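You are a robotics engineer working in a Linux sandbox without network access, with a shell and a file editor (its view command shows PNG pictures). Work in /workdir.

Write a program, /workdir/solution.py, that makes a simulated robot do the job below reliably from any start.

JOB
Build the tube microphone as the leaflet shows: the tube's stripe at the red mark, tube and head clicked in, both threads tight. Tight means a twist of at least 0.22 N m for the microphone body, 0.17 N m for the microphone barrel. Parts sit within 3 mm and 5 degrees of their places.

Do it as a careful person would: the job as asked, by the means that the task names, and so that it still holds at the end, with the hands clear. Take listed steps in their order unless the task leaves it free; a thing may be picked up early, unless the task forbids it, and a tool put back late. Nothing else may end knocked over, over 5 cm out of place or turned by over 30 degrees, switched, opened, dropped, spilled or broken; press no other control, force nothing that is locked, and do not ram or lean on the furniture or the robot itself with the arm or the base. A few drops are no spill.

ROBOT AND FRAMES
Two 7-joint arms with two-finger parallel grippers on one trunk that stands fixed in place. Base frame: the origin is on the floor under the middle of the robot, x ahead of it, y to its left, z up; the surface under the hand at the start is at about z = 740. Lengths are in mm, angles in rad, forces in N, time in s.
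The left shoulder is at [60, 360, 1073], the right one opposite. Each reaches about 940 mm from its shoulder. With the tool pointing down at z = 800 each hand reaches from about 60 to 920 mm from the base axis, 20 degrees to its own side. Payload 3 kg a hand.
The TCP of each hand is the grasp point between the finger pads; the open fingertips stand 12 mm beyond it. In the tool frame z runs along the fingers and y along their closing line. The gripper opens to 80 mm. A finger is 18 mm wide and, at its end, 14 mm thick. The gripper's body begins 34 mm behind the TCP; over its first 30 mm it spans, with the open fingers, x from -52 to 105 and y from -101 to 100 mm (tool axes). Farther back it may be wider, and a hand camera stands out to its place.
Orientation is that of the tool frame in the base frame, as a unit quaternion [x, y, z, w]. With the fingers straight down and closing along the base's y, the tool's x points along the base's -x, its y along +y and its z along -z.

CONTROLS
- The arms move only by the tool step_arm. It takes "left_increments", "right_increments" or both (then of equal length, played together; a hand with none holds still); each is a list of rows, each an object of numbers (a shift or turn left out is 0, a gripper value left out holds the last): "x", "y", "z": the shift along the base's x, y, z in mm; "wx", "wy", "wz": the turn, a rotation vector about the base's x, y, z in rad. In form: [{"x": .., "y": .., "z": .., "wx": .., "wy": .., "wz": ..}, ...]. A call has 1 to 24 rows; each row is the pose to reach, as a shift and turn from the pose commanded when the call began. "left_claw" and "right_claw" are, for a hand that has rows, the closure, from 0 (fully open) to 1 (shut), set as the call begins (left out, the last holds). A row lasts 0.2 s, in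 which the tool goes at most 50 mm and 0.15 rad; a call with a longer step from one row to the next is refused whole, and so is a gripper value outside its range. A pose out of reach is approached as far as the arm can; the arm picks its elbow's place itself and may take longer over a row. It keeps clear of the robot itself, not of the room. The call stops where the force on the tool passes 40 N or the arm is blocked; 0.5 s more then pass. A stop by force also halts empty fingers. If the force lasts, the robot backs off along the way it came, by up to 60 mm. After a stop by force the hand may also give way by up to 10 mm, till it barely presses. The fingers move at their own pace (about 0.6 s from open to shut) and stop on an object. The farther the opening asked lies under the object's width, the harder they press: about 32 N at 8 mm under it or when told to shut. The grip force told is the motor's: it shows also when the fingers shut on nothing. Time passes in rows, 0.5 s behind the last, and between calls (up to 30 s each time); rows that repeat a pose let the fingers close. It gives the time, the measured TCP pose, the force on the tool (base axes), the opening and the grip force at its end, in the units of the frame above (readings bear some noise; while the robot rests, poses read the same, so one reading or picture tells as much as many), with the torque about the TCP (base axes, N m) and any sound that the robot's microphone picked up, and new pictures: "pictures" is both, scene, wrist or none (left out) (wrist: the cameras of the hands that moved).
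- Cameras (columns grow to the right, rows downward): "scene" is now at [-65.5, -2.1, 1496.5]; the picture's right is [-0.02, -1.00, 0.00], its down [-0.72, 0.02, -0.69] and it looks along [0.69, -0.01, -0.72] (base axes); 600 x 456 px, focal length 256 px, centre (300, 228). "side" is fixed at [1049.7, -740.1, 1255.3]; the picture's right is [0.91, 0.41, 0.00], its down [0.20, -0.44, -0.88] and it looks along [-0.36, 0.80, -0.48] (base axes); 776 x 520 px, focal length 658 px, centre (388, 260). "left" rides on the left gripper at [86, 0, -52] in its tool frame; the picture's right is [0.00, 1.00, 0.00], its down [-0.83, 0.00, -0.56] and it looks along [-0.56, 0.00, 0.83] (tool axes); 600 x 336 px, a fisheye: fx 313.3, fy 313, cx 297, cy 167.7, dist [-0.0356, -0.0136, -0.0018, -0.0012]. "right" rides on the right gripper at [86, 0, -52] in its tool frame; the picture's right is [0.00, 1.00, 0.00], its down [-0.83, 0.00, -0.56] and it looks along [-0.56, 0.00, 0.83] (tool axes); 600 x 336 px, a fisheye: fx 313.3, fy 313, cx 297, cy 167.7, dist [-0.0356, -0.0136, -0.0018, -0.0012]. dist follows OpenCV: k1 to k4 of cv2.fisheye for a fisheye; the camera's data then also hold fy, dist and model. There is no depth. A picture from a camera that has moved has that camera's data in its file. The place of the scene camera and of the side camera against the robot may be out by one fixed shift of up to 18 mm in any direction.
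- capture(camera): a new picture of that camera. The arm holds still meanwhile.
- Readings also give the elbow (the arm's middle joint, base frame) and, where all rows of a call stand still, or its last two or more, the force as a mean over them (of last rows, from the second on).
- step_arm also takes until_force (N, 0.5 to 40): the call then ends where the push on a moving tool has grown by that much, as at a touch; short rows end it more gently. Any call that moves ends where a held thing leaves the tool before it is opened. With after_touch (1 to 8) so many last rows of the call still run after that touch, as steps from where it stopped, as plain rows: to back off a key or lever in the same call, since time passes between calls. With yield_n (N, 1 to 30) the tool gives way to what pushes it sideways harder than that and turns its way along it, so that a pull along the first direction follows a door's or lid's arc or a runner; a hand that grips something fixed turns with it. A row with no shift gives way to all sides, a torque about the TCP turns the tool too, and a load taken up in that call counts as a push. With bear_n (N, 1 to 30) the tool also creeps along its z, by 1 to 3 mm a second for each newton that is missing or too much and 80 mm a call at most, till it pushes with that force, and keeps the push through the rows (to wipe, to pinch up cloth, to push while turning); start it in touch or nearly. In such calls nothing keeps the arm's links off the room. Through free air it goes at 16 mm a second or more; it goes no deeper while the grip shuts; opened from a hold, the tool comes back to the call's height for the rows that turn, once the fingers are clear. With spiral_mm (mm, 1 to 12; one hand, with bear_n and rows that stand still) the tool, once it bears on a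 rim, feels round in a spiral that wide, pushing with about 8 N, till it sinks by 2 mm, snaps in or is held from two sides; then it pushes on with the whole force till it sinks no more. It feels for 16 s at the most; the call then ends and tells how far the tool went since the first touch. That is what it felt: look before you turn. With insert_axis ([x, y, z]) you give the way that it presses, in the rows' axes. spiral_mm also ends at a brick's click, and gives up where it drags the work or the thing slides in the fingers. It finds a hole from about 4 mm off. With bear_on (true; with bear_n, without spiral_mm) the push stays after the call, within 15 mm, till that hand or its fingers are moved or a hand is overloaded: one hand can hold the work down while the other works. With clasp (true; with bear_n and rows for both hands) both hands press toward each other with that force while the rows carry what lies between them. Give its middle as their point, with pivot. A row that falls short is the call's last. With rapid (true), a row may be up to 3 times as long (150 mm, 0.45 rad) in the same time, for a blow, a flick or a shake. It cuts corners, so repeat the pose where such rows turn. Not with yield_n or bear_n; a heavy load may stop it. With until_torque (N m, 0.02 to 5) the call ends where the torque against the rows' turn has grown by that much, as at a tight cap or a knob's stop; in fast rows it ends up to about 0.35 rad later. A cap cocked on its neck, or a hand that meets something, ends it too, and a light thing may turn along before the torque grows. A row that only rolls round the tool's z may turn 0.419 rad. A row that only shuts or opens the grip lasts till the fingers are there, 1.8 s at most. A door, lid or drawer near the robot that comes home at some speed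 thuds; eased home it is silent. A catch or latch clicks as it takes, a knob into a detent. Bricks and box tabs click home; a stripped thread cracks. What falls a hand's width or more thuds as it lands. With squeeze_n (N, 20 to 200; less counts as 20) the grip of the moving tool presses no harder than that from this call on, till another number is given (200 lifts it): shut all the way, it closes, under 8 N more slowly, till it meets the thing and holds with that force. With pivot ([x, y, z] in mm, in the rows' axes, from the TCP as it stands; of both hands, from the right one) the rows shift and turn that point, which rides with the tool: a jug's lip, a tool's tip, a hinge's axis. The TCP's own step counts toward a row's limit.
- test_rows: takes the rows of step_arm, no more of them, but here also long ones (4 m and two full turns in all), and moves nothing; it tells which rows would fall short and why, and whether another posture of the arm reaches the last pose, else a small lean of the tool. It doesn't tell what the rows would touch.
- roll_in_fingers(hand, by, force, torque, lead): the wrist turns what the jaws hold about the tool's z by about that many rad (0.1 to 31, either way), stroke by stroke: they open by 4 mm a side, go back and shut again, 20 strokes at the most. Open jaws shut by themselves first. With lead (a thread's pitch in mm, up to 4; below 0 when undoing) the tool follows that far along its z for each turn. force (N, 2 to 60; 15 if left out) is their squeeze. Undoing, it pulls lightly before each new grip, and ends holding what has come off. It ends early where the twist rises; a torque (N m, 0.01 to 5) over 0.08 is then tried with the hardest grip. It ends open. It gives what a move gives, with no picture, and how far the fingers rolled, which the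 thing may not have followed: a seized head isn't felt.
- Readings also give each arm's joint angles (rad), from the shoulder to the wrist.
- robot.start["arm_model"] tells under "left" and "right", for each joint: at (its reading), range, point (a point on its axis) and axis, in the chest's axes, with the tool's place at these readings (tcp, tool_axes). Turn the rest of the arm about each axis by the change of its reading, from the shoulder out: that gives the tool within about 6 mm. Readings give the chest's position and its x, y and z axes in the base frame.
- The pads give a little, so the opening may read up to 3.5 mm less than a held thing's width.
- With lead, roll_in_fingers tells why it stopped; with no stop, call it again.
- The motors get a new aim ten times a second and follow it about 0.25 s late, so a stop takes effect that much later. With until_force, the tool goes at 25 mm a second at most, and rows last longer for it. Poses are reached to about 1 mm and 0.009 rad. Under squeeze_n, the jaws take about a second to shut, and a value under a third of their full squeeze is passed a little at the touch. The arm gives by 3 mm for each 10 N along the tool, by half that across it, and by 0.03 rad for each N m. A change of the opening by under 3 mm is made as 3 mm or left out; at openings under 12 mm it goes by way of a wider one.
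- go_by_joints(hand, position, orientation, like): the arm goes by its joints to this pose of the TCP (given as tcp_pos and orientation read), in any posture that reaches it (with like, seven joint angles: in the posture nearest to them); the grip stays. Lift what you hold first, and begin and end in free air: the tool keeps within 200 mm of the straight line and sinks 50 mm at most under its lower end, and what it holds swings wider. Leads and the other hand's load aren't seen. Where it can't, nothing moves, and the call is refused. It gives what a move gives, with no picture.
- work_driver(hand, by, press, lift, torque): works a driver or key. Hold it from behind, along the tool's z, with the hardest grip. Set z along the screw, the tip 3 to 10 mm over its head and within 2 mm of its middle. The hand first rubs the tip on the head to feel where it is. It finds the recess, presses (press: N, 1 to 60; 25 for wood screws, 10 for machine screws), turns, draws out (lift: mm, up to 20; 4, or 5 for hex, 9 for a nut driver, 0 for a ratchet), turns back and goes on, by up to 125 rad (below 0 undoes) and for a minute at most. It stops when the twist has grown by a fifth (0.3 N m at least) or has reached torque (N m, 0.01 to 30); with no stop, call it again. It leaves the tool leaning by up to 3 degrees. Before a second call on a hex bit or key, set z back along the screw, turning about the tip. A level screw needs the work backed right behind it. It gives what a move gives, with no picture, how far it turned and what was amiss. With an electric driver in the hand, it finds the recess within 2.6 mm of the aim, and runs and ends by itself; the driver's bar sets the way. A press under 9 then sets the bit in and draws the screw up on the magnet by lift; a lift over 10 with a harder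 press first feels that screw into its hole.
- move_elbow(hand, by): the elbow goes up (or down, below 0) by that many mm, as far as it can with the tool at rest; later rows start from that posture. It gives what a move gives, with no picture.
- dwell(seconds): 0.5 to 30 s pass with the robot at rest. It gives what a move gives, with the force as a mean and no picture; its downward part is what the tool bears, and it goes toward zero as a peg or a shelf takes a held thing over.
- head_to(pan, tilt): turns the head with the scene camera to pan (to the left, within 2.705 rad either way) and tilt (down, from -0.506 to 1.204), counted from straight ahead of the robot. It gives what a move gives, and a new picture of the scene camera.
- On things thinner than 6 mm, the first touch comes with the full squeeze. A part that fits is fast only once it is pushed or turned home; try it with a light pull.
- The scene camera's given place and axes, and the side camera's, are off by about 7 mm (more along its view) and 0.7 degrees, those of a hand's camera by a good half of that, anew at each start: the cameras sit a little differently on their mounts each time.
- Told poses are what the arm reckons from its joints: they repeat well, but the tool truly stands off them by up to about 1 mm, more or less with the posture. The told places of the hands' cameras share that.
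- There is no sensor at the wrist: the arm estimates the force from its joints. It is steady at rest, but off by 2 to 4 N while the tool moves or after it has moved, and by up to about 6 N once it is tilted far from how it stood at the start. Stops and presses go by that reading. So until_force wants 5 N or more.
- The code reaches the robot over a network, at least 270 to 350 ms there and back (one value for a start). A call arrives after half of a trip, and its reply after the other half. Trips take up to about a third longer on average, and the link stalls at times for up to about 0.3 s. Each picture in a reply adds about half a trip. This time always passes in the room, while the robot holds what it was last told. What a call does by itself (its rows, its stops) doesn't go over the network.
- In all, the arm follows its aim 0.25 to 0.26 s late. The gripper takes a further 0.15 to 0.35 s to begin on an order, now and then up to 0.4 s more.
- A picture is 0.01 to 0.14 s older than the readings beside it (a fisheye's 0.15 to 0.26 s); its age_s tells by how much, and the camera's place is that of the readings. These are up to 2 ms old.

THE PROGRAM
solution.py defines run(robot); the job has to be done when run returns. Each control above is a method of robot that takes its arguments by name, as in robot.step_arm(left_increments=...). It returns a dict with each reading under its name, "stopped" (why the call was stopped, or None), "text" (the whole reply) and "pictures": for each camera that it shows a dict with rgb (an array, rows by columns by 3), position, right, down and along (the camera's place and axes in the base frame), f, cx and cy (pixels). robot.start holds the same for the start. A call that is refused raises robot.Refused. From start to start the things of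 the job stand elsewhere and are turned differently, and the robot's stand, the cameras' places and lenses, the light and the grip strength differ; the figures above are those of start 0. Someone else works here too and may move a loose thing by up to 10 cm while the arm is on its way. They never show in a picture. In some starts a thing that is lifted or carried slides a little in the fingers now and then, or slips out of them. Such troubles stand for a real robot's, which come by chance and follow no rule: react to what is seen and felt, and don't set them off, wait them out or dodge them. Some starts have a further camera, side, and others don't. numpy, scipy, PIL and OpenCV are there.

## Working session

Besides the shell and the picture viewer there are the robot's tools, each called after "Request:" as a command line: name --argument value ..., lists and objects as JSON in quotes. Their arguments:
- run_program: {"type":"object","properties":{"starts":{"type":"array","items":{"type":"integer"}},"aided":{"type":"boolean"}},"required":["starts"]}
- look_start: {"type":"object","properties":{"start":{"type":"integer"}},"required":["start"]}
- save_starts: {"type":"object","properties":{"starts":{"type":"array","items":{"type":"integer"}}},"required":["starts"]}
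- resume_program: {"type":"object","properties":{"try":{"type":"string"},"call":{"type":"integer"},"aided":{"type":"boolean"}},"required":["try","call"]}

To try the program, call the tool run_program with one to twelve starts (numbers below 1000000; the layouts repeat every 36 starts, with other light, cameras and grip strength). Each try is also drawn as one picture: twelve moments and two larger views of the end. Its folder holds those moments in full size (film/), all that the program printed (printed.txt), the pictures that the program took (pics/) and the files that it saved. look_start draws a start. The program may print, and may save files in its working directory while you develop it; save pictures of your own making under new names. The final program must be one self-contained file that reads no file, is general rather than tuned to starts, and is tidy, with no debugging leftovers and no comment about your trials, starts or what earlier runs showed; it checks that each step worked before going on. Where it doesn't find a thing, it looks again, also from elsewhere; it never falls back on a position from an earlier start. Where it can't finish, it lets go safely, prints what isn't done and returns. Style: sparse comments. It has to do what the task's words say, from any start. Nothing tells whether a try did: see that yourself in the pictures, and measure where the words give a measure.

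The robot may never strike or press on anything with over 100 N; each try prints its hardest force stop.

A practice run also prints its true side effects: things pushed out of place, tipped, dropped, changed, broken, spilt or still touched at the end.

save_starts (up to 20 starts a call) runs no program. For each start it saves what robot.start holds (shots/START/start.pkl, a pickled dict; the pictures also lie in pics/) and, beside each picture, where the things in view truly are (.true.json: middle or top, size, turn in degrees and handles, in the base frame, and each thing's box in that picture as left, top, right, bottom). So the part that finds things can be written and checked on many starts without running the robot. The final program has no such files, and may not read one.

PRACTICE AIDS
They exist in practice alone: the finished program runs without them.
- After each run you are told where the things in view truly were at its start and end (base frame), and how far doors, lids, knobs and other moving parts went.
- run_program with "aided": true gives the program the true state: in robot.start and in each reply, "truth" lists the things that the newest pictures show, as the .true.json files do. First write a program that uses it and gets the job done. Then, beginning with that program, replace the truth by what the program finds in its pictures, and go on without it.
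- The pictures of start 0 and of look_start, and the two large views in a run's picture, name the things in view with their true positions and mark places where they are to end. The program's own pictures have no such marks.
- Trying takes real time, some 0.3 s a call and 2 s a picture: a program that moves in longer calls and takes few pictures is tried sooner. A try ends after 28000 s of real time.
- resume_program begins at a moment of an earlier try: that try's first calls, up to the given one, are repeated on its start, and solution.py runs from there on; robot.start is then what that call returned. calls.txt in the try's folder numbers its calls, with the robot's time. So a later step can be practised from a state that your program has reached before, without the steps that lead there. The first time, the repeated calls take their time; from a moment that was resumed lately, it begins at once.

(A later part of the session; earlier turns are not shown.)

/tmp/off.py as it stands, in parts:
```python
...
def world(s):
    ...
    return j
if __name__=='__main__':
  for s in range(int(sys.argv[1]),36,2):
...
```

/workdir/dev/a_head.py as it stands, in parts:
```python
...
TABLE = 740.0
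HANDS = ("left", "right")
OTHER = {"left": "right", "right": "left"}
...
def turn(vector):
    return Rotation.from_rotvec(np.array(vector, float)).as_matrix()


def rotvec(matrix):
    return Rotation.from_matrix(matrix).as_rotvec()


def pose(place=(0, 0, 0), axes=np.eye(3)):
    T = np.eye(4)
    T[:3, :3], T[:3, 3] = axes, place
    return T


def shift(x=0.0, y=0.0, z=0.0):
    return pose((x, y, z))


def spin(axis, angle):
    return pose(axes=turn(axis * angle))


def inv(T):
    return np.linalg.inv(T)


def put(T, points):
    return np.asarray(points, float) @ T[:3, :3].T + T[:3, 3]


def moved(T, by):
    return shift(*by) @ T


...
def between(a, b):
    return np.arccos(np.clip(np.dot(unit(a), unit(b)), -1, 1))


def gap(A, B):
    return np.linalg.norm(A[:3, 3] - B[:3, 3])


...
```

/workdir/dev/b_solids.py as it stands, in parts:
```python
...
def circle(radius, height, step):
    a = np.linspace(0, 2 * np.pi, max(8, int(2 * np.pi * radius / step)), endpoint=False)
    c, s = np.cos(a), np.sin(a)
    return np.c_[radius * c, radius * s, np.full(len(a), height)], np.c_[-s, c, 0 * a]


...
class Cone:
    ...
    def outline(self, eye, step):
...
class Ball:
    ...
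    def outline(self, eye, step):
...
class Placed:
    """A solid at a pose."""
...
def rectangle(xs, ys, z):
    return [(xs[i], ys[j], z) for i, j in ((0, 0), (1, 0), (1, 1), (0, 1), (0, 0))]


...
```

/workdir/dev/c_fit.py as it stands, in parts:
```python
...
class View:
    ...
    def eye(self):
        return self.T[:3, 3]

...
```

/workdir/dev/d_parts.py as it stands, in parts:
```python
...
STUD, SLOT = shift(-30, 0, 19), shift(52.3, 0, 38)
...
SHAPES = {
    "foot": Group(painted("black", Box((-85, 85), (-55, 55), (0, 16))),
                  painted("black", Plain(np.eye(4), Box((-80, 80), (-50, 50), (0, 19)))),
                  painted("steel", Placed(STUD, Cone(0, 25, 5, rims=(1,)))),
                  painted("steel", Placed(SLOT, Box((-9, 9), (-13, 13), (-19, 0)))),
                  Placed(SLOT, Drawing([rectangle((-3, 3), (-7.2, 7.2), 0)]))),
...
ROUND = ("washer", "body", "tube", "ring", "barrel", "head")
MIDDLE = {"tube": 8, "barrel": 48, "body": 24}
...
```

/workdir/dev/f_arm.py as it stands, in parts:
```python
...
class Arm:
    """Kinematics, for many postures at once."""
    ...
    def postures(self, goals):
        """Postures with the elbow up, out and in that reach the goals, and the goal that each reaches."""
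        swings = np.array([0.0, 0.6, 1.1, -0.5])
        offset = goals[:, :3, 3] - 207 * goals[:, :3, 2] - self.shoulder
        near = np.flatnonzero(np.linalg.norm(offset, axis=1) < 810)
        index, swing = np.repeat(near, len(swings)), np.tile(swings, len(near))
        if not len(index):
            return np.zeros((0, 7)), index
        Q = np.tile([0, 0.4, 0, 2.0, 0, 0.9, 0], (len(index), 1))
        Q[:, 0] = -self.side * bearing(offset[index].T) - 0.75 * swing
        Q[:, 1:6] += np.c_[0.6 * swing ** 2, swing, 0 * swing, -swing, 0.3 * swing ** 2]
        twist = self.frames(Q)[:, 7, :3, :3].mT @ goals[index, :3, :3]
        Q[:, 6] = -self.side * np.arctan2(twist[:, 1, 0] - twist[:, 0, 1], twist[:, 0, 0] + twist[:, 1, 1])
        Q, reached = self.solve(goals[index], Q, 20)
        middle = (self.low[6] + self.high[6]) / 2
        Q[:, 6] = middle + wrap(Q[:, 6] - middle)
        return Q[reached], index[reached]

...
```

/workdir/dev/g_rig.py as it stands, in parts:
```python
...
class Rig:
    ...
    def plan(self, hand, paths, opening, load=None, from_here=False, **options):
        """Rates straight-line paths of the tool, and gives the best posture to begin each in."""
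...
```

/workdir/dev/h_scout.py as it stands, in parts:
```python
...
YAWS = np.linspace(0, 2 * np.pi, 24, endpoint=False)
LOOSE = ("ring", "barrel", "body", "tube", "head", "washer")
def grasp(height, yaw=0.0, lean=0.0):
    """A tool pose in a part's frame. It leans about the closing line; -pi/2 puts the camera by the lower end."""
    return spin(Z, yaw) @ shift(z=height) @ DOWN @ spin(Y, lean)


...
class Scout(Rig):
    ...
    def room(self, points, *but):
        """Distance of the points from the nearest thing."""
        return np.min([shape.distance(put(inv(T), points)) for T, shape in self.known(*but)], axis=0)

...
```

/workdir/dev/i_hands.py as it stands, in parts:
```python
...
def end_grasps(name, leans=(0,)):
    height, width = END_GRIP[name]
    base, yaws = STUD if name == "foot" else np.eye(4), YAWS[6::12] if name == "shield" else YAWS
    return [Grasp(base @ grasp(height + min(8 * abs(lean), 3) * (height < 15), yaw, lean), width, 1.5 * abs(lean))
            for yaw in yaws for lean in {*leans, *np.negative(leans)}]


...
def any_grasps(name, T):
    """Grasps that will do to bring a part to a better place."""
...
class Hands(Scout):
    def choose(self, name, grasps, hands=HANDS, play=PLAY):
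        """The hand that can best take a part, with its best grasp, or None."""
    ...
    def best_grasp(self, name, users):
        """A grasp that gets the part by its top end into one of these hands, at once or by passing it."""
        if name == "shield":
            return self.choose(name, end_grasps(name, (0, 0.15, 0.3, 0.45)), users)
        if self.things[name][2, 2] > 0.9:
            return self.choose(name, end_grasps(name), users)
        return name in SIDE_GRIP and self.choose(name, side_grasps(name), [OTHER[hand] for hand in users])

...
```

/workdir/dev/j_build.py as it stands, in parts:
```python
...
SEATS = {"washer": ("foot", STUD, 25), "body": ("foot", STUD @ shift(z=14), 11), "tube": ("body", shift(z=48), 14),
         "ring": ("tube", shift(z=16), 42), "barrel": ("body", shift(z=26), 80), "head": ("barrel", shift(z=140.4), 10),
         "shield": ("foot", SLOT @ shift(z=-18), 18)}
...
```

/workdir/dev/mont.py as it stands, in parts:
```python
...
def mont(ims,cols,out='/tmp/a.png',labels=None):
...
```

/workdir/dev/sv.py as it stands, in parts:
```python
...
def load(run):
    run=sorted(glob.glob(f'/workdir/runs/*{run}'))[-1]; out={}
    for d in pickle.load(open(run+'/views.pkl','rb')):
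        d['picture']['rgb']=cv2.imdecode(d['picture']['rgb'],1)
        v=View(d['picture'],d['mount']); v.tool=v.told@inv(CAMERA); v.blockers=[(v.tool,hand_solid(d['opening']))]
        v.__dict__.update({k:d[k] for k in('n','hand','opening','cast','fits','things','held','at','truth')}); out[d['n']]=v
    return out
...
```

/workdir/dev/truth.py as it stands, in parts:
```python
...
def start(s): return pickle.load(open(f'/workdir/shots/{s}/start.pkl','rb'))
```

View /workdir/start0/pics/000_side.png

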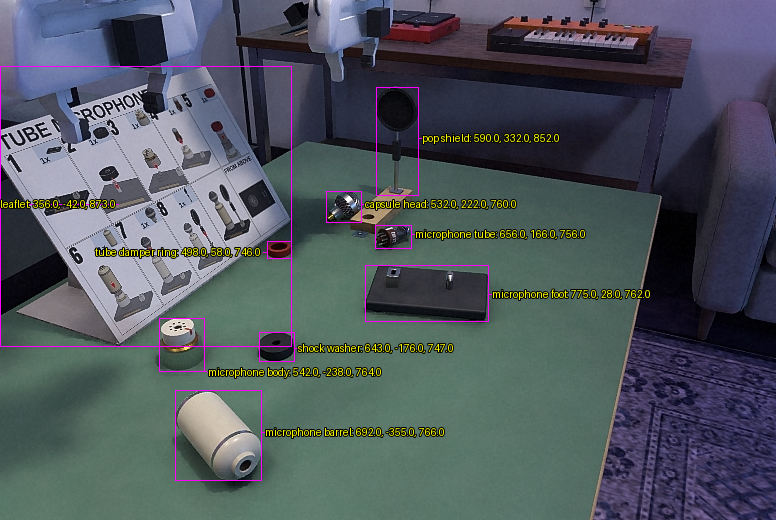

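```bash
cd /workdir/runs; grep -h -E "roll_in|bear_n|heard" 01[0-7]*/log.txt | sed -E 's/ +/ /g' | cut -c1-620 | awk '!s[$0]++' | head -40
```

```text
[62] t120 step_arm left [0. 0. 0. 0. 0. 0.] {'bear_n': 10, 'spiral_mm': 3, 'insert_axis': [0, 0, -1]} -> [493.2 75. 771.7] F [0.2 0.5 0.4] M [ 0.07 -0.11 -0.28] w 40.6 26.9 left joints allow a turn about the tool's z of: [1.222, -5.934] the left tool went since the first touch: [-1.2, 0.9, -0.7] stopped in row 3 (left hand): it sank and bears again, or is held from two sides; the commanded pose is now the measured one
[99] t176 step_arm right [0. 0. 0. 0. 0. 0.] {'bear_n': 10, 'spiral_mm': 3, 'insert_axis': [0, 0, -1]} -> [532.4 14. 799.5] F [ 0.9 0.9 -1. ] M [0.05 0.09 0.01] w 51.3 38.7 the right tool went since the first touch: [-0.1, -0.2, 0.0] stops so far: 1, the hardest at 45 N stopped in row 3 (right hand): it sank and bears again, or is held from two sides; 
[101] t197 roll_in_fingers right {'by': 6.28, 'force': 15, 'torque': 0.35, 'lead': 2.0} -> [532. 14. 799.4] F [-0.8 -0.5 0.4] M [-0.02 -0.1 -0.04] w 65.5 0.0 stops so far: 1, the hardest at 45 N fingers rolled: 6.283 strokes: 3
[103] t227 roll_in_fingers right {'by': 6.28, 'force': 15, 'torque': 0.35, 'lead': 2.0} -> [532. 13.8 798.7] F [-0.8 -1.5 0.2] M [ 0.09 -0.05 0.08] w 65.5 0.0 stops so far: 1, the hardest at 45 N fingers rolled: 6.283 strokes: 4
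[105] t259 roll_in_fingers right {'by': 6.28, 'force': 15, 'torque': 0.35, 'lead': 2.0} -> [531.4 13.7 798. ] F [ 0.4 -2.2 1.3] M [ 0.27 0.05 -0.14] w 65.5 0.1 stops so far: 1, the hardest at 45 N fingers rolled: 6.283 strokes: 4
[107] t290 roll_in_fingers right {'by': 6.28, 'force': 15, 'torque': 0.35, 'lead': 2.0} -> [530.9 13.8 796.8] F [-0.4 -0.7 1.5] M [-0.07 -0.09 -0.04] w 65.5 0.0 stops so far: 1, the hardest at 45 N fingers rolled: 6.283 strokes: 4
[109] t303 roll_in_fingers right {'by': 6.28, 'force': 15, 'torque': 0.35, 'lead': 1.5} -> [530.9 13.9 796.7] F [-0.2 -0.4 1.3] M [-0.05 -0.05 0.02] w 65.5 0.0 fingers rolled: 0.209 strokes: 2 stopped: the twist at the wrist rose to the torque asked for
[180] t420 step_arm right [0. 0. 0. 0. 0. 0.] {'bear_n': 25, 'spiral_mm': 3, 'insert_axis': [0, 0, -1]} -> [531.3 15.9 857.4] F [ 0.7 -0.7 0.1] M [ 0.21 -0.06 -0.08] w 25.5 39.1 the right tool went since the first touch: [-0.5, 2.8, -1.9] heard: snap stopped in row 3 (right hand): it sank and bears again, or is held from two sides; 
[222] t485 step_arm left [0. 0. 0. 0. 0. 0.] {'bear_n': 12, 'spiral_mm': 3, 'insert_axis': [0, 0, -1]} -> [530.4 14.8 848.6] F [ 0.2 -0.1 1.3] M [-0.06 0.13 0.15] w 37.4 11.3 the left tool went since the first touch: [-0.4, -0.1, -2.4] stopped in row 3 (left hand): it sank and bears again, or is held from two sides; 
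[278] t602 step_arm right [0. 0. 0. 0. 0. 0.] {'bear_n': 12, 'spiral_mm': 3, 'insert_axis': [0, 0, -1]} -> [532.2 13.7 878.2] F [3.9 4.4 1.9] M [-0.13 -0.13 0.13] w 51.0 39.2 the right tool went since the first touch: [-0.2, -0.1, 0.0] 
[280] t655 roll_in_fingers right {'by': 14, 'force': 15, 'torque': 0.27, 'lead': 1.5} -> [531.8 14. 879.7] F [-1.7 -0.7 1.4] M [0.07 0.01 0.22] w 65.0 0.1 fingers rolled: 13.998 strokes: 6
[282] t692 roll_in_fingers right {'by': 14, 'force': 15, 'torque': 0.27, 'lead': 1.5} -> [531.6 13.7 879.4] F [-1.2 -2. -0.1] M [ 0.23 -0.13 0.02] w 65.0 0.0 fingers rolled: 4.712 strokes: 4 stopped: the twist at the wrist rose to the torque asked for
[336] t785 step_arm left [0. 0. 0. 0. 0. 0.] {'bear_n': 25, 'spiral_mm': 3, 'insert_axis': [0, 0, -1]} -> [531.3 16.2 938.8] F [-1.7 0.1 2.2] M [0.09 0.06 0.05] w 49.3 38.7 the left tool went since the first touch: [0.3, 2.1, -5.3] heard: snap stopped in row 3 (left hand): it sank and bears again, or is held from two sides; 
[367] t845 step_arm right [0. 0. 0. 0. 0. 0.] {'bear_n': 12, 'spiral_mm': 3, 'insert_axis': [0, 0, -1]} -> [612.3 31.6 973.1] F [-1. 0.9 7.1] M [ 0.57 0.01 -0.01] w 9.9 39.4 the right tool went since the first touch: [-0.6, -2.2, -0.3] 
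[109] t302 roll_in_fingers right {'by': 2.0, 'force': 15, 'torque': 0.12, 'lead': 1.5} -> [530.9 13.9 796.9] F [-0.1 -1.7 0. ] M [ 0.05 -0.07 -0.02] w 65.5 0.1 fingers rolled: 0.035 strokes: 2 stopped: the twist at the wrist rose to the torque asked for
[111] t316 roll_in_fingers right {'by': 2.0, 'force': 15, 'torque': 0.2, 'lead': 1.5} -> [530.7 14. 797. ] F [-0.9 -1.4 0.2] M [ 0.18 -0.02 0.08] w 65.5 0.1 fingers rolled: 0.035 strokes: 2 stopped: the twist at the wrist rose to the torque asked for
[113] t330 roll_in_fingers right {'by': 2.0, 'force': 15, 'torque': 0.28, 'lead': 1.5} -> [530.5 14.2 797. ] F [-0.1 -0.9 0.5] M [ 0.05 -0.03 0.02] w 65.5 0.0 fingers rolled: 0.017 strokes: 2 stopped: the twist at the wrist rose to the torque asked for
[115] t343 roll_in_fingers right {'by': 2.0, 'force': 15, 'torque': 0.35, 'lead': 1.5} -> [530.6 14.1 796.9] F [-0.2 -1.3 0.3] M [ 0.17 -0.01 0.01] w 65.5 0.1 fingers rolled: 0.017 strokes: 2 stopped: the twist at the wrist rose to the torque asked for
[117] t356 roll_in_fingers right {'by': 2.0, 'force': 15, 'torque': 0.35, 'lead': 1.5} -> [530.4 14.3 796.8] F [-0.5 -1.4 0.6] M [ 0.1 -0.01 0.07] w 65.8 0.1 fingers rolled: 0.017 strokes: 2 stopped: the twist at the wrist rose to the torque asked for
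[119] t370 roll_in_fingers right {'by': 2.0, 'force': 15, 'torque': 0.45, 'lead': 1.5} -> [530. 14.4 796.3] F [-0.2 -0.9 0.1] M [ 0.14 -0.02 0.04] w 66.4 0.2 fingers rolled: 0.017 strokes: 2 stopped: the twist at the wrist rose to the torque asked for
[121] t384 roll_in_fingers right {'by': 2.0, 'force': 15, 'torque': 0.55, 'lead': 1.5} -> [530. 14.2 796. ] F [-0.5 -0.6 0.3] M [ 0.1 -0.11 0.14] w 65.5 0.0 fingers rolled: 0.105 strokes: 2 stopped: the twist at the wrist rose to the torque asked for
[123] t410 roll_in_fingers right {'by': 2.0, 'force': 15, 'torque': 0.7, 'lead': 1.5} -> [528.8 13.7 797.8] F [-0.7 -1.6 0.5] M [ 0.02 -0.01 0. ] w 65.8 0.1 fingers rolled: 2.007 strokes: 3
[125] t436 roll_in_fingers right {'by': 2.0, 'force': 15, 'torque': 0.9, 'lead': 1.5} -> [527.1 13.5 800.8] F [-0.8 -1.3 0.5] M [ 0.03 -0.03 0.12] w 66.4 0.2 fingers rolled: 2.007 strokes: 3
[127] t455 roll_in_fingers right {'by': 2.0, 'force': 15, 'torque': 1.2, 'lead': 1.5} -> [525.7 15.3 803.3] F [-1.3 -1.8 0. ] M [ 0.27 -0.09 0. ] w 65.8 0.1 fingers rolled: 2.007 strokes: 2
[129] t478 roll_in_fingers right {'by': 2.0, 'force': 15, 'torque': 1.6, 'lead': 1.5} -> [523.9 14.1 805.2] F [-0.3 -0.7 0.2] M [ 0.02 -0.08 0.14] w 66.4 0.0 fingers rolled: 2.007 strokes: 2
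```

```bash
cd /workdir/runs; sed -n '/^def run/,$p' 015_start83/solution.py | cut -c1-250; python3 - <<'E'
import pickle
s=pickle.load(open('/workdir/shots/0/start.pkl','rb'))
print(s['arm_model']['left']['range'],s['arm_model']['right']['range']); print(s.keys())
E
```

```text
def run(robot):
    job=restore(robot,Builder,BLOB); hand='right'
    try:
        job.let_go(hand,50,60); dlog('misfit',job.misfit('tube',job.look(hand))); job.built.append('tube')
        for name in ('ring','barrel','head','shield'):
            hand=job.take(name); checkpoint(job,'took_'+name)
            if name in SIDE_GRIP: job.inspect(hand)
            h=job.set_on(hand); dlog('height',h); checkpoint(job,'set_'+name)
            job.look(hand); dlog(TR(name))
            job.feel_in(hand,25 if name=='head' else 12); dlog('height',job.height(hand)); checkpoint(job,'felt_'+name)
            job.look(hand); dlog(TR(name))
            if name=='barrel':
                for k in range(3):
                    r=job.call('roll_in_fingers',hand=hand,by=14,force=15,torque=0.27,lead=1.5); job.at[hand]=job.told(hand); job.look(hand); dlog(TR(name))
                    if r['stopped']: break
            job.let_go(hand,min(END_GRIP[name][1]+20,80),60); dlog('misfit',job.misfit(name,job.look(hand)),TR(name)); job.built.append(name); checkpoint(job,'done_'+name)
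    except Trouble as e:
        print('TROUBLE',e)
    finally: dump()
BLOB='gASVQiMAAAAAAAB9lCiMBGFybXOUTowGbW91bnRzlH2UKIwEbGVmdJSMFm51bXB5Ll9jb3JlLm11bHRpYXJyYXmUjAxfcmVjb25zdHJ1Y3SUk5SMBW51bXB5lIwHbmRhcnJheZSTlEsAhZRDAWKUh5RSlChLAUsESwSGlGgIjAVkdHlwZZSTlIwCZjiUiYiHlFKUKEsDjAE8lE5OTkr/////Sv////9LAHSUYolDgAqv21bc/+8/
[[-2.86234, 2.86234], [-1.72788, 1.72788], [-2.86234, 2.86234], [0.10472, 3.03687], [-2.86234, 2.86234], [-0.57596, 3.12414], [-3.64774, 2.07694]] [[-2.86234, 2.86234], [-1.72788, 1.72788], [-2.86234, 2.86234], [0.10472, 3.03687], [-2.86234, 2.86234], [-0.57596, 3.12414], [-3.64774, 2.07694]]
dict_keys(['stopped', 'text', 'time_s', 'left_tcp_pos', 'left_orientation', 'left_ft_force', 'left_moment', 'left_grip_width', 'left_finger_force', 'left_joint angles', 'left_elbow', 'right_tcp_pos', 'right_orientation', 'right_ft_force', 'right_moment', 'right_grip_width', 'right_finger_force', 'right_joint angles', 'right_elbow', 'chest position', 'chest axes', 'head pan, tilt', 'pictures', 'arm_model'])
```

```bash
cd /workdir/runs; grep -l "'foot'" */solution.py; for d in 00[2-7]*; do echo == $d; sed -n '/^def run/,$p' $d/solution.py | head -40 | cut -c1-200 | grep -i -n -E "foot|stud" | head -5; done; grep -h -B1 -A1 "passed\|over 40\|45 N" 010_start83/log.txt 010_start97/log.txt 011*/log.txt| head -8 | cut -c1-400
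```

```text
005_start12/solution.py
009_start42/solution.py
009_start43/solution.py
009_start47/solution.py
009_start49/solution.py
009_start53/solution.py
009_start61/solution.py
012_start83/solution.py
015_start83/solution.py
016_start83/solution.py
017_start83/solution.py
018_start83/solution.py
019_start83/solution.py
== 002_start1
== 004_start12
== 005_start12
22:    tour('right','foot',[409,-155,762],[0,80,160,-80],840)
== 006_start12
== 007_start12
23:    # footsed: can't read 002_start1/solution.py: No such file or directory
```

```bash
cd /workdir/runs; sed -n '/^def run/,$p' 007_start12/solution.py | cut -c1-220; cat 007_start12/printed.txt | cut -c1-260 | head -40; grep -h -E "stops so far|t[0-9]+ .*(blocked|force on the tool passed)" 010_start83/log.txt | head -3 | cut -c1-400
```

```text
def run(robot):
    b=Bot(robot)
    def gj(h,p,R,like=None):
        k=dict(hand=h,position=[float(x) for x in p],orientation=Rot.from_matrix(R).as_quat().tolist())
        if like is not None: k['like']=list(like)
        try:
            r=b.call('go_by_joints',**k)
        except robot.Refused as e:
            print('refused',e); return
        b.cmd[h]=(A(p,float),R)
        return r
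    b.move('left',[520,250,1050])
    b.move('right',[520,-100,950])
    p,R=look_pose([520,-100,1060],[0,-1,0],A([0,0,-1.]),330)
    b.move('left',p,R)
    for i,y in enumerate([0,90,180]):
        b.move('right',None,rz(np.radians(y))@DOWN)
        b.snap('left','hand%d'%i); b.snap('side','side%d'%i)
    b.move('right',None,rz(np.radians(90))@DOWN,claw=1)
    b.snap('left','hand3')
    b.move('right',None,DOWN,claw=0.4)
    b.move('left',[520,250,1050],DOWN); b.move('left',[450,400,1100],DOWN)
    # foot
    b.move('right',[409,-185,850]); b.snap('right','f0')
    b.move('right',[409,-188,776],hold=2)
    b.snap('right','f1')
    r=b.move('right',None,claw=1,hold=6); print(r['right_grip_width'],r['right_finger_force'],r['right_mean force'])
    r=b.move('right',[409,-188,806],v=10,hold=4); print(r['right_grip_width'],r['right_mean force'],r['right_moment'],r['right_tcp_pos'])
    b.snap('left','f2'); b.snap('side','f3');b.snap('right','f4')
    r=b.move('right',[430,-60,806],rz(0.9)@DOWN,v=10,hold=4); print(r['right_grip_width'],r['right_mean force'],r['right_moment'],r['right_tcp_pos'])
    r=b.move('right',[430,-60,776],v=5,hold=3); print(r['right_grip_width'],r['right_mean force'],r['right_moment'],r['right_tcp_pos'])
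    r=b.move('right',None,claw=0.4,hold=3)
    b.move('right',[430,-60,900])
9.8 38.9 [-0.85, 3.5, 1.83]
9.8 [0.33, -0.6, -20.39] [-0.62, -0.01, 0.13] [408.9, -187.9, 806.0]
9.8 [-1.43, -0.43, -20.0] [-0.4, -0.69, -0.1] [430.3, -59.9, 806.3]
9.8 [1.52, -0.56, -17.19] [-0.45, -0.53, 0.06] [430.3, -60.1, 776.7]
```

View /workdir/runs/007_start12/film.png

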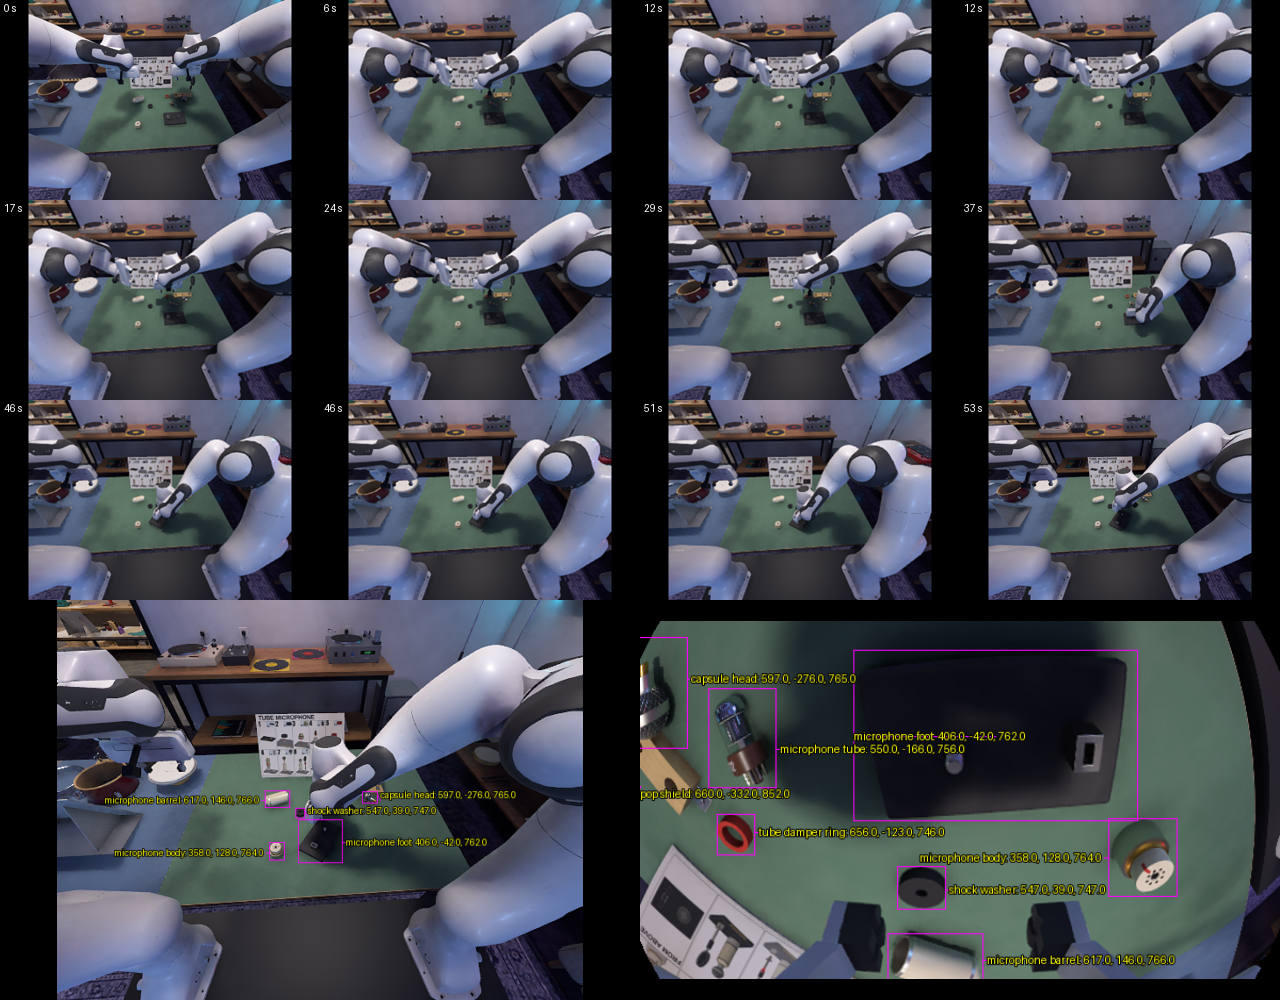

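```bash
cd /workdir/dev; cat > /tmp/foot1.py <<'E'
exec(open('/workdir/dev/off.py').read().split("if __name__")[0])
def reaches(self, hand, foot):
    rate = lambda base, yaws, heights: self.plan(hand, [[foot @ base @ grasp(height, yaw) for height in heights] for yaw in yaws], 70, skip=(OTHER[hand], "foot", *LOOSE))[0]
    a=rate(STUD, YAWS[::3], (240, 120, 15)); b=rate(SLOT, YAWS[6::12], (255, 195))
    return a,b
for s in range(int(sys.argv[1]),36,2):
    j=world(s); F=j.things['foot']; st=put(F@STUD,(0,0,0))
    o=''
    for h in HANDS:
        a,b=reaches(j,h,F); o+=f" | {h[0]} min {a.min():5.2f} med {np.median(a):5.2f} n {(a>-9).sum()} slot {b.max():5.2f}"
    d={n[:2]:int(np.linalg.norm(put(j.things[n],MIDDLE.get(n,0)*Z)[:2]-st[:2])) for n in(*LOOSE,'shield') if n in j.things}
    print(f"{s:2d}",st[:2].round(),o,{k:v for k,v in d.items() if v<170},flush=True)
E
(python3 /tmp/foot1.py 0 > /tmp/o0 & python3 /tmp/foot1.py 1 > /tmp/o1; wait); sort -n /tmp/o0 /tmp/o1
```

```text
 0 [804.  36.]  | l min  -inf med  -inf n 0 slot  1.96 | r min  -inf med  -inf n 0 slot  1.96 {}
 1 [781.  18.]  | l min  -inf med  -inf n 0 slot  1.97 | r min  -inf med  -inf n 0 slot  1.95 {'tu': 156, 'he': 158}
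 2 [ 573. -137.]  | l min  1.49 med  1.95 n 8 slot  1.96 | r min  1.66 med  1.95 n 8 slot  1.98 {'wa': 118}
 3 [ 882. -262.]  | l min  -inf med  -inf n 0 slot  -inf | r min  -inf med  -inf n 0 slot  1.95 {}
 4 [786. 115.]  | l min  1.50 med  1.94 n 8 slot  -inf | r min  -inf med  -inf n 0 slot  -inf {'ba': 163, 'tu': 138}
 5 [ 487. -152.]  | l min  1.81 med  1.94 n 8 slot  1.98 | r min  1.79 med  1.94 n 8 slot  1.97 {'tu': 158}
 6 [645.  71.]  | l min  1.71 med  1.95 n 8 slot  1.99 | r min  -inf med  1.95 n 7 slot  1.70 {}
 7 [624. -38.]  | l min  1.57 med  1.95 n 8 slot  1.96 | r min  1.37 med  1.95 n 8 slot  1.96 {'bo': 145}
 8 [ 533. -137.]  | l min  1.80 med  1.94 n 8 slot  1.95 | r min  1.80 med  1.94 n 8 slot  1.98 {'tu': 146, 'wa': 168}
 9 [766.  31.]  | l min  0.95 med  1.86 n 8 slot  -inf | r min  -inf med  -inf n 0 slot  1.78 {'tu': 145}
10 [696. -24.]  | l min  1.73 med  1.94 n 8 slot  1.98 | r min  1.37 med  1.95 n 8 slot  1.97 {'wa': 146}
11 [532.  15.]  | l min  1.81 med  1.95 n 8 slot  1.97 | r min  1.73 med  1.95 n 8 slot  1.96 {}
12 [ 410. -185.]  | l min  1.80 med  1.94 n 8 slot  1.98 | r min  -inf med  1.81 n 7 slot  1.99 {'tu': 127}
13 [654.  10.]  | l min  1.57 med  1.91 n 8 slot  1.97 | r min  1.21 med  1.91 n 8 slot  1.98 {}
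14 [775. 154.]  | l min  1.77 med  1.95 n 8 slot  1.97 | r min  -inf med  -inf n 0 slot  -inf {}
15 [841. 270.]  | l min  -inf med  1.72 n 7 slot  -inf | r min  -inf med  -inf n 0 slot  -inf {}
16 [ 760. -128.]  | l min  -inf med  -inf n 0 slot  -inf | r min  1.46 med  1.95 n 8 slot  -inf {'bo': 147}
17 [658.   2.]  | l min  1.54 med  1.95 n 8 slot  1.98 | r min  1.80 med  1.94 n 8 slot  1.98 {'tu': 162, 'wa': 168}
18 [693.  29.]  | l min  1.80 med  1.94 n 8 slot  -inf | r min  -inf med  1.95 n 7 slot  -inf {'bo': 123}
19 [706.  25.]  | l min  1.64 med  1.94 n 8 slot  -inf | r min  1.45 med  1.95 n 8 slot  -inf {'bo': 127}
20 [834.  68.]  | l min  -inf med  -inf n 0 slot  1.96 | r min  -inf med  -inf n 0 slot  -inf {}
21 [745. -31.]  | l min  1.04 med  1.24 n 8 slot  -inf | r min  1.41 med  1.95 n 8 slot  1.63 {'ri': 143}
22 [532.  29.]  | l min  1.54 med  1.95 n 8 slot  1.98 | r min  1.29 med  1.95 n 8 slot  1.97 {'ba': 167}
23 [772. -38.]  | l min  -inf med  -inf n 0 slot  1.83 | r min  -inf med  1.82 n 7 slot  1.95 {'bo': 166, 'wa': 142}
24 [ 764. -201.]  | l min  -inf med  -inf n 0 slot  -inf | r min  -inf med  1.95 n 7 slot  -inf {'ri': 160, 'wa': 148}
25 [494.  75.]  | l min  -inf med  1.95 n 7 slot  1.98 | r min  1.74 med  1.95 n 8 slot  1.98 {'bo': 160}
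26 [788. 104.]  | l min  1.43 med  1.94 n 8 slot  1.98 | r min  -inf med  -inf n 0 slot  -inf {}
27 [416. 111.]  | l min  1.66 med  1.95 n 8 slot  1.98 | r min  1.71 med  1.95 n 8 slot  1.98 {}
28 [669. -80.]  | l min  1.60 med  1.94 n 8 slot  1.95 | r min  1.70 med  1.95 n 8 slot  1.98 {'ba': 149}
29 [ 718. -105.]  | l min  -inf med  -inf n 0 slot  1.96 | r min  0.94 med  1.66 n 8 slot  1.96 {}
30 [716.  67.]  | l min  1.26 med  1.95 n 8 slot  -inf | r min  1.56 med  1.80 n 8 slot  -inf {'ri': 116}
31 [570.  67.]  | l min  1.31 med  1.95 n 8 slot  1.98 | r min  1.26 med  1.95 n 8 slot  1.99 {'bo': 168, 'tu': 140}
32 [794. 126.]  | l min  -inf med  1.95 n 7 slot  -inf | r min  -inf med  -inf n 0 slot  -inf {'ri': 120}
33 [620.  33.]  | l min  1.78 med  1.95 n 8 slot  1.96 | r min  1.45 med  1.95 n 8 slot  1.97 {'tu': 140, 'wa': 136}
34 [ 663. -110.]  | l min  1.71 med  1.95 n 8 slot  -inf | r min  1.44 med  1.95 n 8 slot  1.97 {'ri': 142}
35 [ 777. -148.]  | l min  -inf med  -inf n 0 slot  -inf | r min  1.45 med  1.95 n 8 slot  1.96 {}
```

```bash
cd /workdir/dev; cat > /tmp/dead.py <<'E'
exec(open('/workdir/dev/off.py').read().split("if __name__")[0])
j=world(11); j.things={}
import re
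src=open('/workdir/dev/f_arm.py').read()
ys=np.linspace(0,2*np.pi,72,endpoint=False)
for sw in ("0.0, 0.6, 1.1, -0.5","0.0, 0.6, 1.1, 1.5, -0.5, -0.9"):
    exec(src.replace("0.0, 0.6, 1.1, -0.5",sw)); j.arms={h:Arm(h,j.robot.start) for h in HANDS}
    print(sw)
    for x in (400,480,560,640,700):
        print(x,[int((j.plan('left',[[shift(x,y,740)@grasp(h,yaw) for h in(165,135,119)] for yaw in ys],45,skip=('right',))[0]==-np.inf).sum()*5) for y in range(-200,301,50)])
E
python3 /tmp/dead.py
```

```text
0.0, 0.6, 1.1, -0.5
400 [0, 0, 0, 0, 0, 0, 0, 0, 0, 0, 0]
480 [0, 0, 0, 0, 0, 0, 0, 0, 0, 0, 0]
560 [5, 0, 0, 0, 0, 0, 0, 0, 0, 0, 0]
640 [360, 10, 5, 0, 0, 0, 0, 0, 0, 0, 0]
700 [360, 360, 15, 5, 0, 0, 0, 0, 0, 0, 0]
0.0, 0.6, 1.1, 1.5, -0.5, -0.9
400 [0, 0, 0, 0, 0, 0, 0, 0, 0, 0, 0]
480 [0, 0, 0, 0, 0, 0, 0, 0, 0, 0, 0]
560 [0, 0, 0, 0, 0, 0, 0, 0, 0, 0, 0]
640 [360, 0, 0, 0, 0, 0, 0, 0, 0, 0, 0]
700 [360, 360, 5, 0, 0, 0, 0, 0, 0, 0, 0]
```

```bash
cd /workdir/dev; sed -i 's/swings = np.array(\[0.0, 0.6, 1.1, -0.5\])/swings = np.array([0.0, 0.6, 1.1, 1.5, -0.5, -0.9])/' f_arm.py
python3 - <<'E'
p='/workdir/dev/i_hands.py'; s=open(p).read()
s=s.replace('''YAWS[6::12] if name == "shield" else YAWS''','''YAWS if name in ROUND else YAWS[6::12]''')
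open(p,'w').write(s)
E
cat > /tmp/foot2.py <<'E'
exec(open('/workdir/dev/off.py').read().split("if __name__")[0])
SEATS_=SEATS
class B(Builder):
    def reaches(self, hand, foot):
        """Whether this hand could do every step with the foot at this pose."""
        def rate(base, yaws, heights):
            paths = [[foot @ base @ grasp(height, yaw) for height in heights] for yaw in yaws]
            return self.plan(hand, paths, 80, skip=(OTHER[hand], "foot", *LOOSE))[0]
        return rate(SLOT, YAWS[6::12], (260, 195)).max() > 1.5 and rate(STUD, YAWS[::2], (245, 120, 15)).min() > 1

    def foot_sites(self):
        """Poses for the foot that leave room all round it, the best first."""
        here = self.things["foot"]
        rim = SHAPES["foot"].solids[0].outline(None, 25)[0]
        sites = np.array([shift(x, y, TABLE) @ here @ shift(*-here[:3, 3] @ here[:3, :3]) @ spin(Z, yaw)
                          for x in range(400, 741, 20) for y in range(-220, 221, 20) for yaw in np.arange(-4, 5) * np.pi / 8])
        around = self.room(rim @ sites[:, :3, :3].mT + sites[:, None, :3, 3], "foot").min(1)
        studs = (sites @ STUD)[:, :3, 3]
        merit = (np.minimum(around, 50) + 0.6 * np.minimum(self.room(studs, "foot"), 150)
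                 - 0.1 * np.linalg.norm(studs[:, :2] - (560, 0), axis=1)
                 - 0.08 * np.linalg.norm(sites[:, :3, 3] - here[:3, 3], axis=1) + 5 * (sites[:, :3, 0] @ here[:3, 0]))
        return [sites[k] for k in np.argsort(-merit) if around[k] > 22]
def simulate(j):
    out=[]
    for n in SEATS:
        if n not in j.things: continue
        c=j.best_grasp(n,HANDS)
        if not c:
            k='NONE'
            for play in(16,8):
                if n!='shield' and j.choose(n,any_grasps(n,j.things[n]),HANDS,play): k=f'fetch{play}'; break
            out.append(n+':'+k)
        base=SEATS[n][0]
        j.things[n]=j.things[base]@SEATS[n][1] if base in j.things else shift(0,0,0)
    return out
def blend(A,B_,n):
    way=rotvec(B_[:3,:3]@A[:3,:3].T)
    return [pose(A[:3,3]+(B_[:3,3]-A[:3,3])*k,turn(way*k)@A[:3,:3]) for k in np.linspace(0,1,n)]
for s in range(int(sys.argv[1]),36,2):
    j=world(s); j.__class__=B; F=j.things['foot']; t0=time.time(); o='stay'
    if not all(j.reaches(h,F) for h in HANDS):
        o='NO SITE'; sites=j.foot_sites()
        c=j.choose('foot',end_grasps('foot',(0,0.2,0.4)))
        if not c: o='NO GRASP'
        else:
          for k,T in enumerate(sites[:150]):
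            if all(j.reaches(h,T) for h in HANDS):
                path=[moved(P@c.grasp.pose,15*Z) for P in blend(F,T,12)]
                low=j.plan(c.hand,[path],20,('foot',inv(c.grasp.pose)),skip=('foot',OTHER[c.hand]))[0][0]
                end=j.plan(c.hand,[path[-1:]],20,('foot',inv(c.grasp.pose)),skip=('foot',OTHER[c.hand]))[0][0]
                o=f"site#{k}/{len(sites)} {T[:2,3]} d{gap(T,F):.0f} a{np.degrees(between(T[:3,0],F[:3,0])):.0f} {c.hand} cost{c.grasp.cost:.1f} low {low:.1f} end {end:.1f}"; j.things['foot']=T; break
    print(f"{s:2d}",round(time.time()-t0),o,simulate(j),flush=True)
E
(python3 /tmp/foot2.py 0 > /tmp/o0 & python3 /tmp/foot2.py 1 > /tmp/o1; wait); sort -n /tmp/o0 /tmp/o1
```

```text
 0 0 site#0/433 [640. -20.] d143 a23 left cost0.3 low 1.8 end 2.0 ['ring:fetch16', 'head:fetch16']
 1 1 site#22/75 [720. -20.] d43 a90 left cost0.3 low -inf end -inf []
 2 0 stay ['ring:fetch16']
 3 0 NO GRASP []
 4 0 site#40/161 [700. -40.] d190 a45 left cost0.0 low -inf end 2.0 []
 5 0 stay ['head:fetch16']
 6 0 stay []
 7 0 stay []
 8 0 stay []
 9 0 site#1/285 [700.   0.] d68 a0 left cost0.0 low 2.0 end 2.0 []
10 0 stay ['washer:fetch16']
11 0 stay []
12 0 stay []
13 0 stay []
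14 1 site#22/813 [660. 100.] d101 a45 left cost0.0 low 2.0 end 2.0 []
15 1 site#5/70 [600.  80.] d285 a90 left cost0.0 low 1.3 end 1.9 ['washer:fetch16', 'tube:fetch16', 'head:fetch16']
16 0 site#89/114 [ 580. -140.] d210 a0 right cost0.0 low -inf end -inf ['washer:fetch16', 'body:NONE', 'head:fetch16']
17 0 stay ['washer:fetch16']
18 1 site#23/1631 [720. -20.] d45 a90 right cost0.0 low 2.0 end 1.9 []
19 2 site#75/732 [720.  20.] d15 a68 right cost0.0 low 2.0 end 2.0 ['ring:fetch16', 'barrel:fetch16']
20 0 NO GRASP []
21 0 site#71/221 [700. -60.] d63 a68 right cost0.0 low 2.0 end 2.0 ['tube:NONE']
22 0 stay ['tube:NONE', 'head:fetch16']
23 1 site#10/165 [680. -60.] d66 a0 right cost0.0 low 2.0 end 2.0 []
24 1 NO SITE ['ring:NONE']
25 0 stay ['head:fetch16']
26 2 site#115/631 [ 560. -200.] d388 a67 left cost0.0 low -inf end 1.7 ['barrel:fetch16']
27 0 stay []
28 0 stay ['washer:fetch16']
29 0 site#4/469 [680. -80.] d25 a90 right cost0.0 low 1.5 end 2.0 []
30 2 site#77/255 [720.  -0.] d57 a90 left cost0.0 low 2.0 end 2.0 ['tube:fetch16', 'head:fetch16']
31 0 stay ['head:fetch16']
32 0 site#0/396 [ 680. -100.] d258 a68 left cost0.0 low -inf end 1.9 ['body:fetch16', 'tube:fetch16', 'head:fetch16']
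33 0 stay ['head:fetch16']
34 0 site#55/1065 [ 680. -100.] d22 a90 right cost0.0 low 2.0 end 1.9 ['tube:fetch16']
35 1 site#69/706 [ 620. -140.] d152 a0 right cost0.0 low 2.0 end 2.0 []
```

```bash
cd /workdir/dev; cat > top.py <<'E'
def top(j,extra=(),s=0.55,label=''):
    W,H=int(1300*s),int(800*s); im=np.full((H,W,3),255,np.uint8)
    xs=1050-np.arange(H)/s; ys=650-np.arange(W)/s
    px=lambda p:(int((650-p[1])*s),int((1050-p[0])*s))
    for h in HANDS: cv2.circle(im,px(j.arms[h].shoulder),int(745*s),(200,200,255),1)
    cols=dict(foot=(60,60,60),washer=(0,0,0),body=(0,160,200),tube=(200,0,200),ring=(0,0,255),barrel=(160,160,120),head=(255,100,0),shield=(0,120,0),rack=(80,150,220),leaflet=(210,210,210))
    for n,T in sorted(j.things.items(),key=lambda k:k[0] not in('leaflet','rack','foot')):
        for so in SHAPES[n].solids:
            so=so.solid if isinstance(so,Plain) and np.allclose(so.T,np.eye(4)) else so
            if isinstance(so,Plain): so=Placed(so.T,so.solid)
            p=put(T,so.outline(put(inv(T),T[:3,3]+(1,1,3000)),4)[0])
            if len(p)>2: cv2.fillConvexPoly(im,cv2.convexHull(np.array([px(q) for q in p])),cols[n] if not(n=='foot' and getattr(so,'colour','')=='steel') else (255,255,255))
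    for T in extra: cv2.polylines(im,[np.array([px(q) for q in put(T,rectangle((-85,85),(-55,55),0))])],True,(0,180,0),1); cv2.circle(im,px(put(T@STUD,(0,0,0))),3,(0,180,0),-1)
    cv2.putText(im,label,(5,25),0,0.8,(0,0,0),2)
    return im
E
cat > /tmp/t1.py <<'E'
exec(open('/workdir/dev/off.py').read().split("if __name__")[0]); exec(open('/workdir/dev/top.py').read())
L=list(map(int,sys.argv[1:]))
mont([top(world(s),s=0.4,label=str(s)) for s in L],3)
E
python3 /tmp/t1.py 0 1 2 3 10 16 17 20 21 22 24 26; cat mont.py
```

```text
import sys,cv2,numpy as np
def mont(ims,cols,out='/tmp/a.png',labels=None):
    h=max(i.shape[0] for i in ims); w=max(i.shape[1] for i in ims)
    rows=(len(ims)+cols-1)//cols
    M=np.zeros((rows*h,cols*w,3),np.uint8)
    for k,i in enumerate(ims):
        if i.ndim==2: i=np.dstack([i]*3)
        y,x=(k//cols)*h,(k%cols)*w
        M[y:y+i.shape[0],x:x+i.shape[1]]=i
        if labels: cv2.putText(M,str(labels[k]),(x+3,y+14),0,0.5,(0,255,255),1)
    cv2.imwrite(out,M)
def crop(f,cx,cy,w,h,s):
    im=cv2.imread(f) if isinstance(f,str) else f
    im=cv2.getRectSubPix(im,(w,h),(cx,cy))
    return cv2.resize(im,None,fx=s,fy=s,interpolation=cv2.INTER_CUBIC)
```

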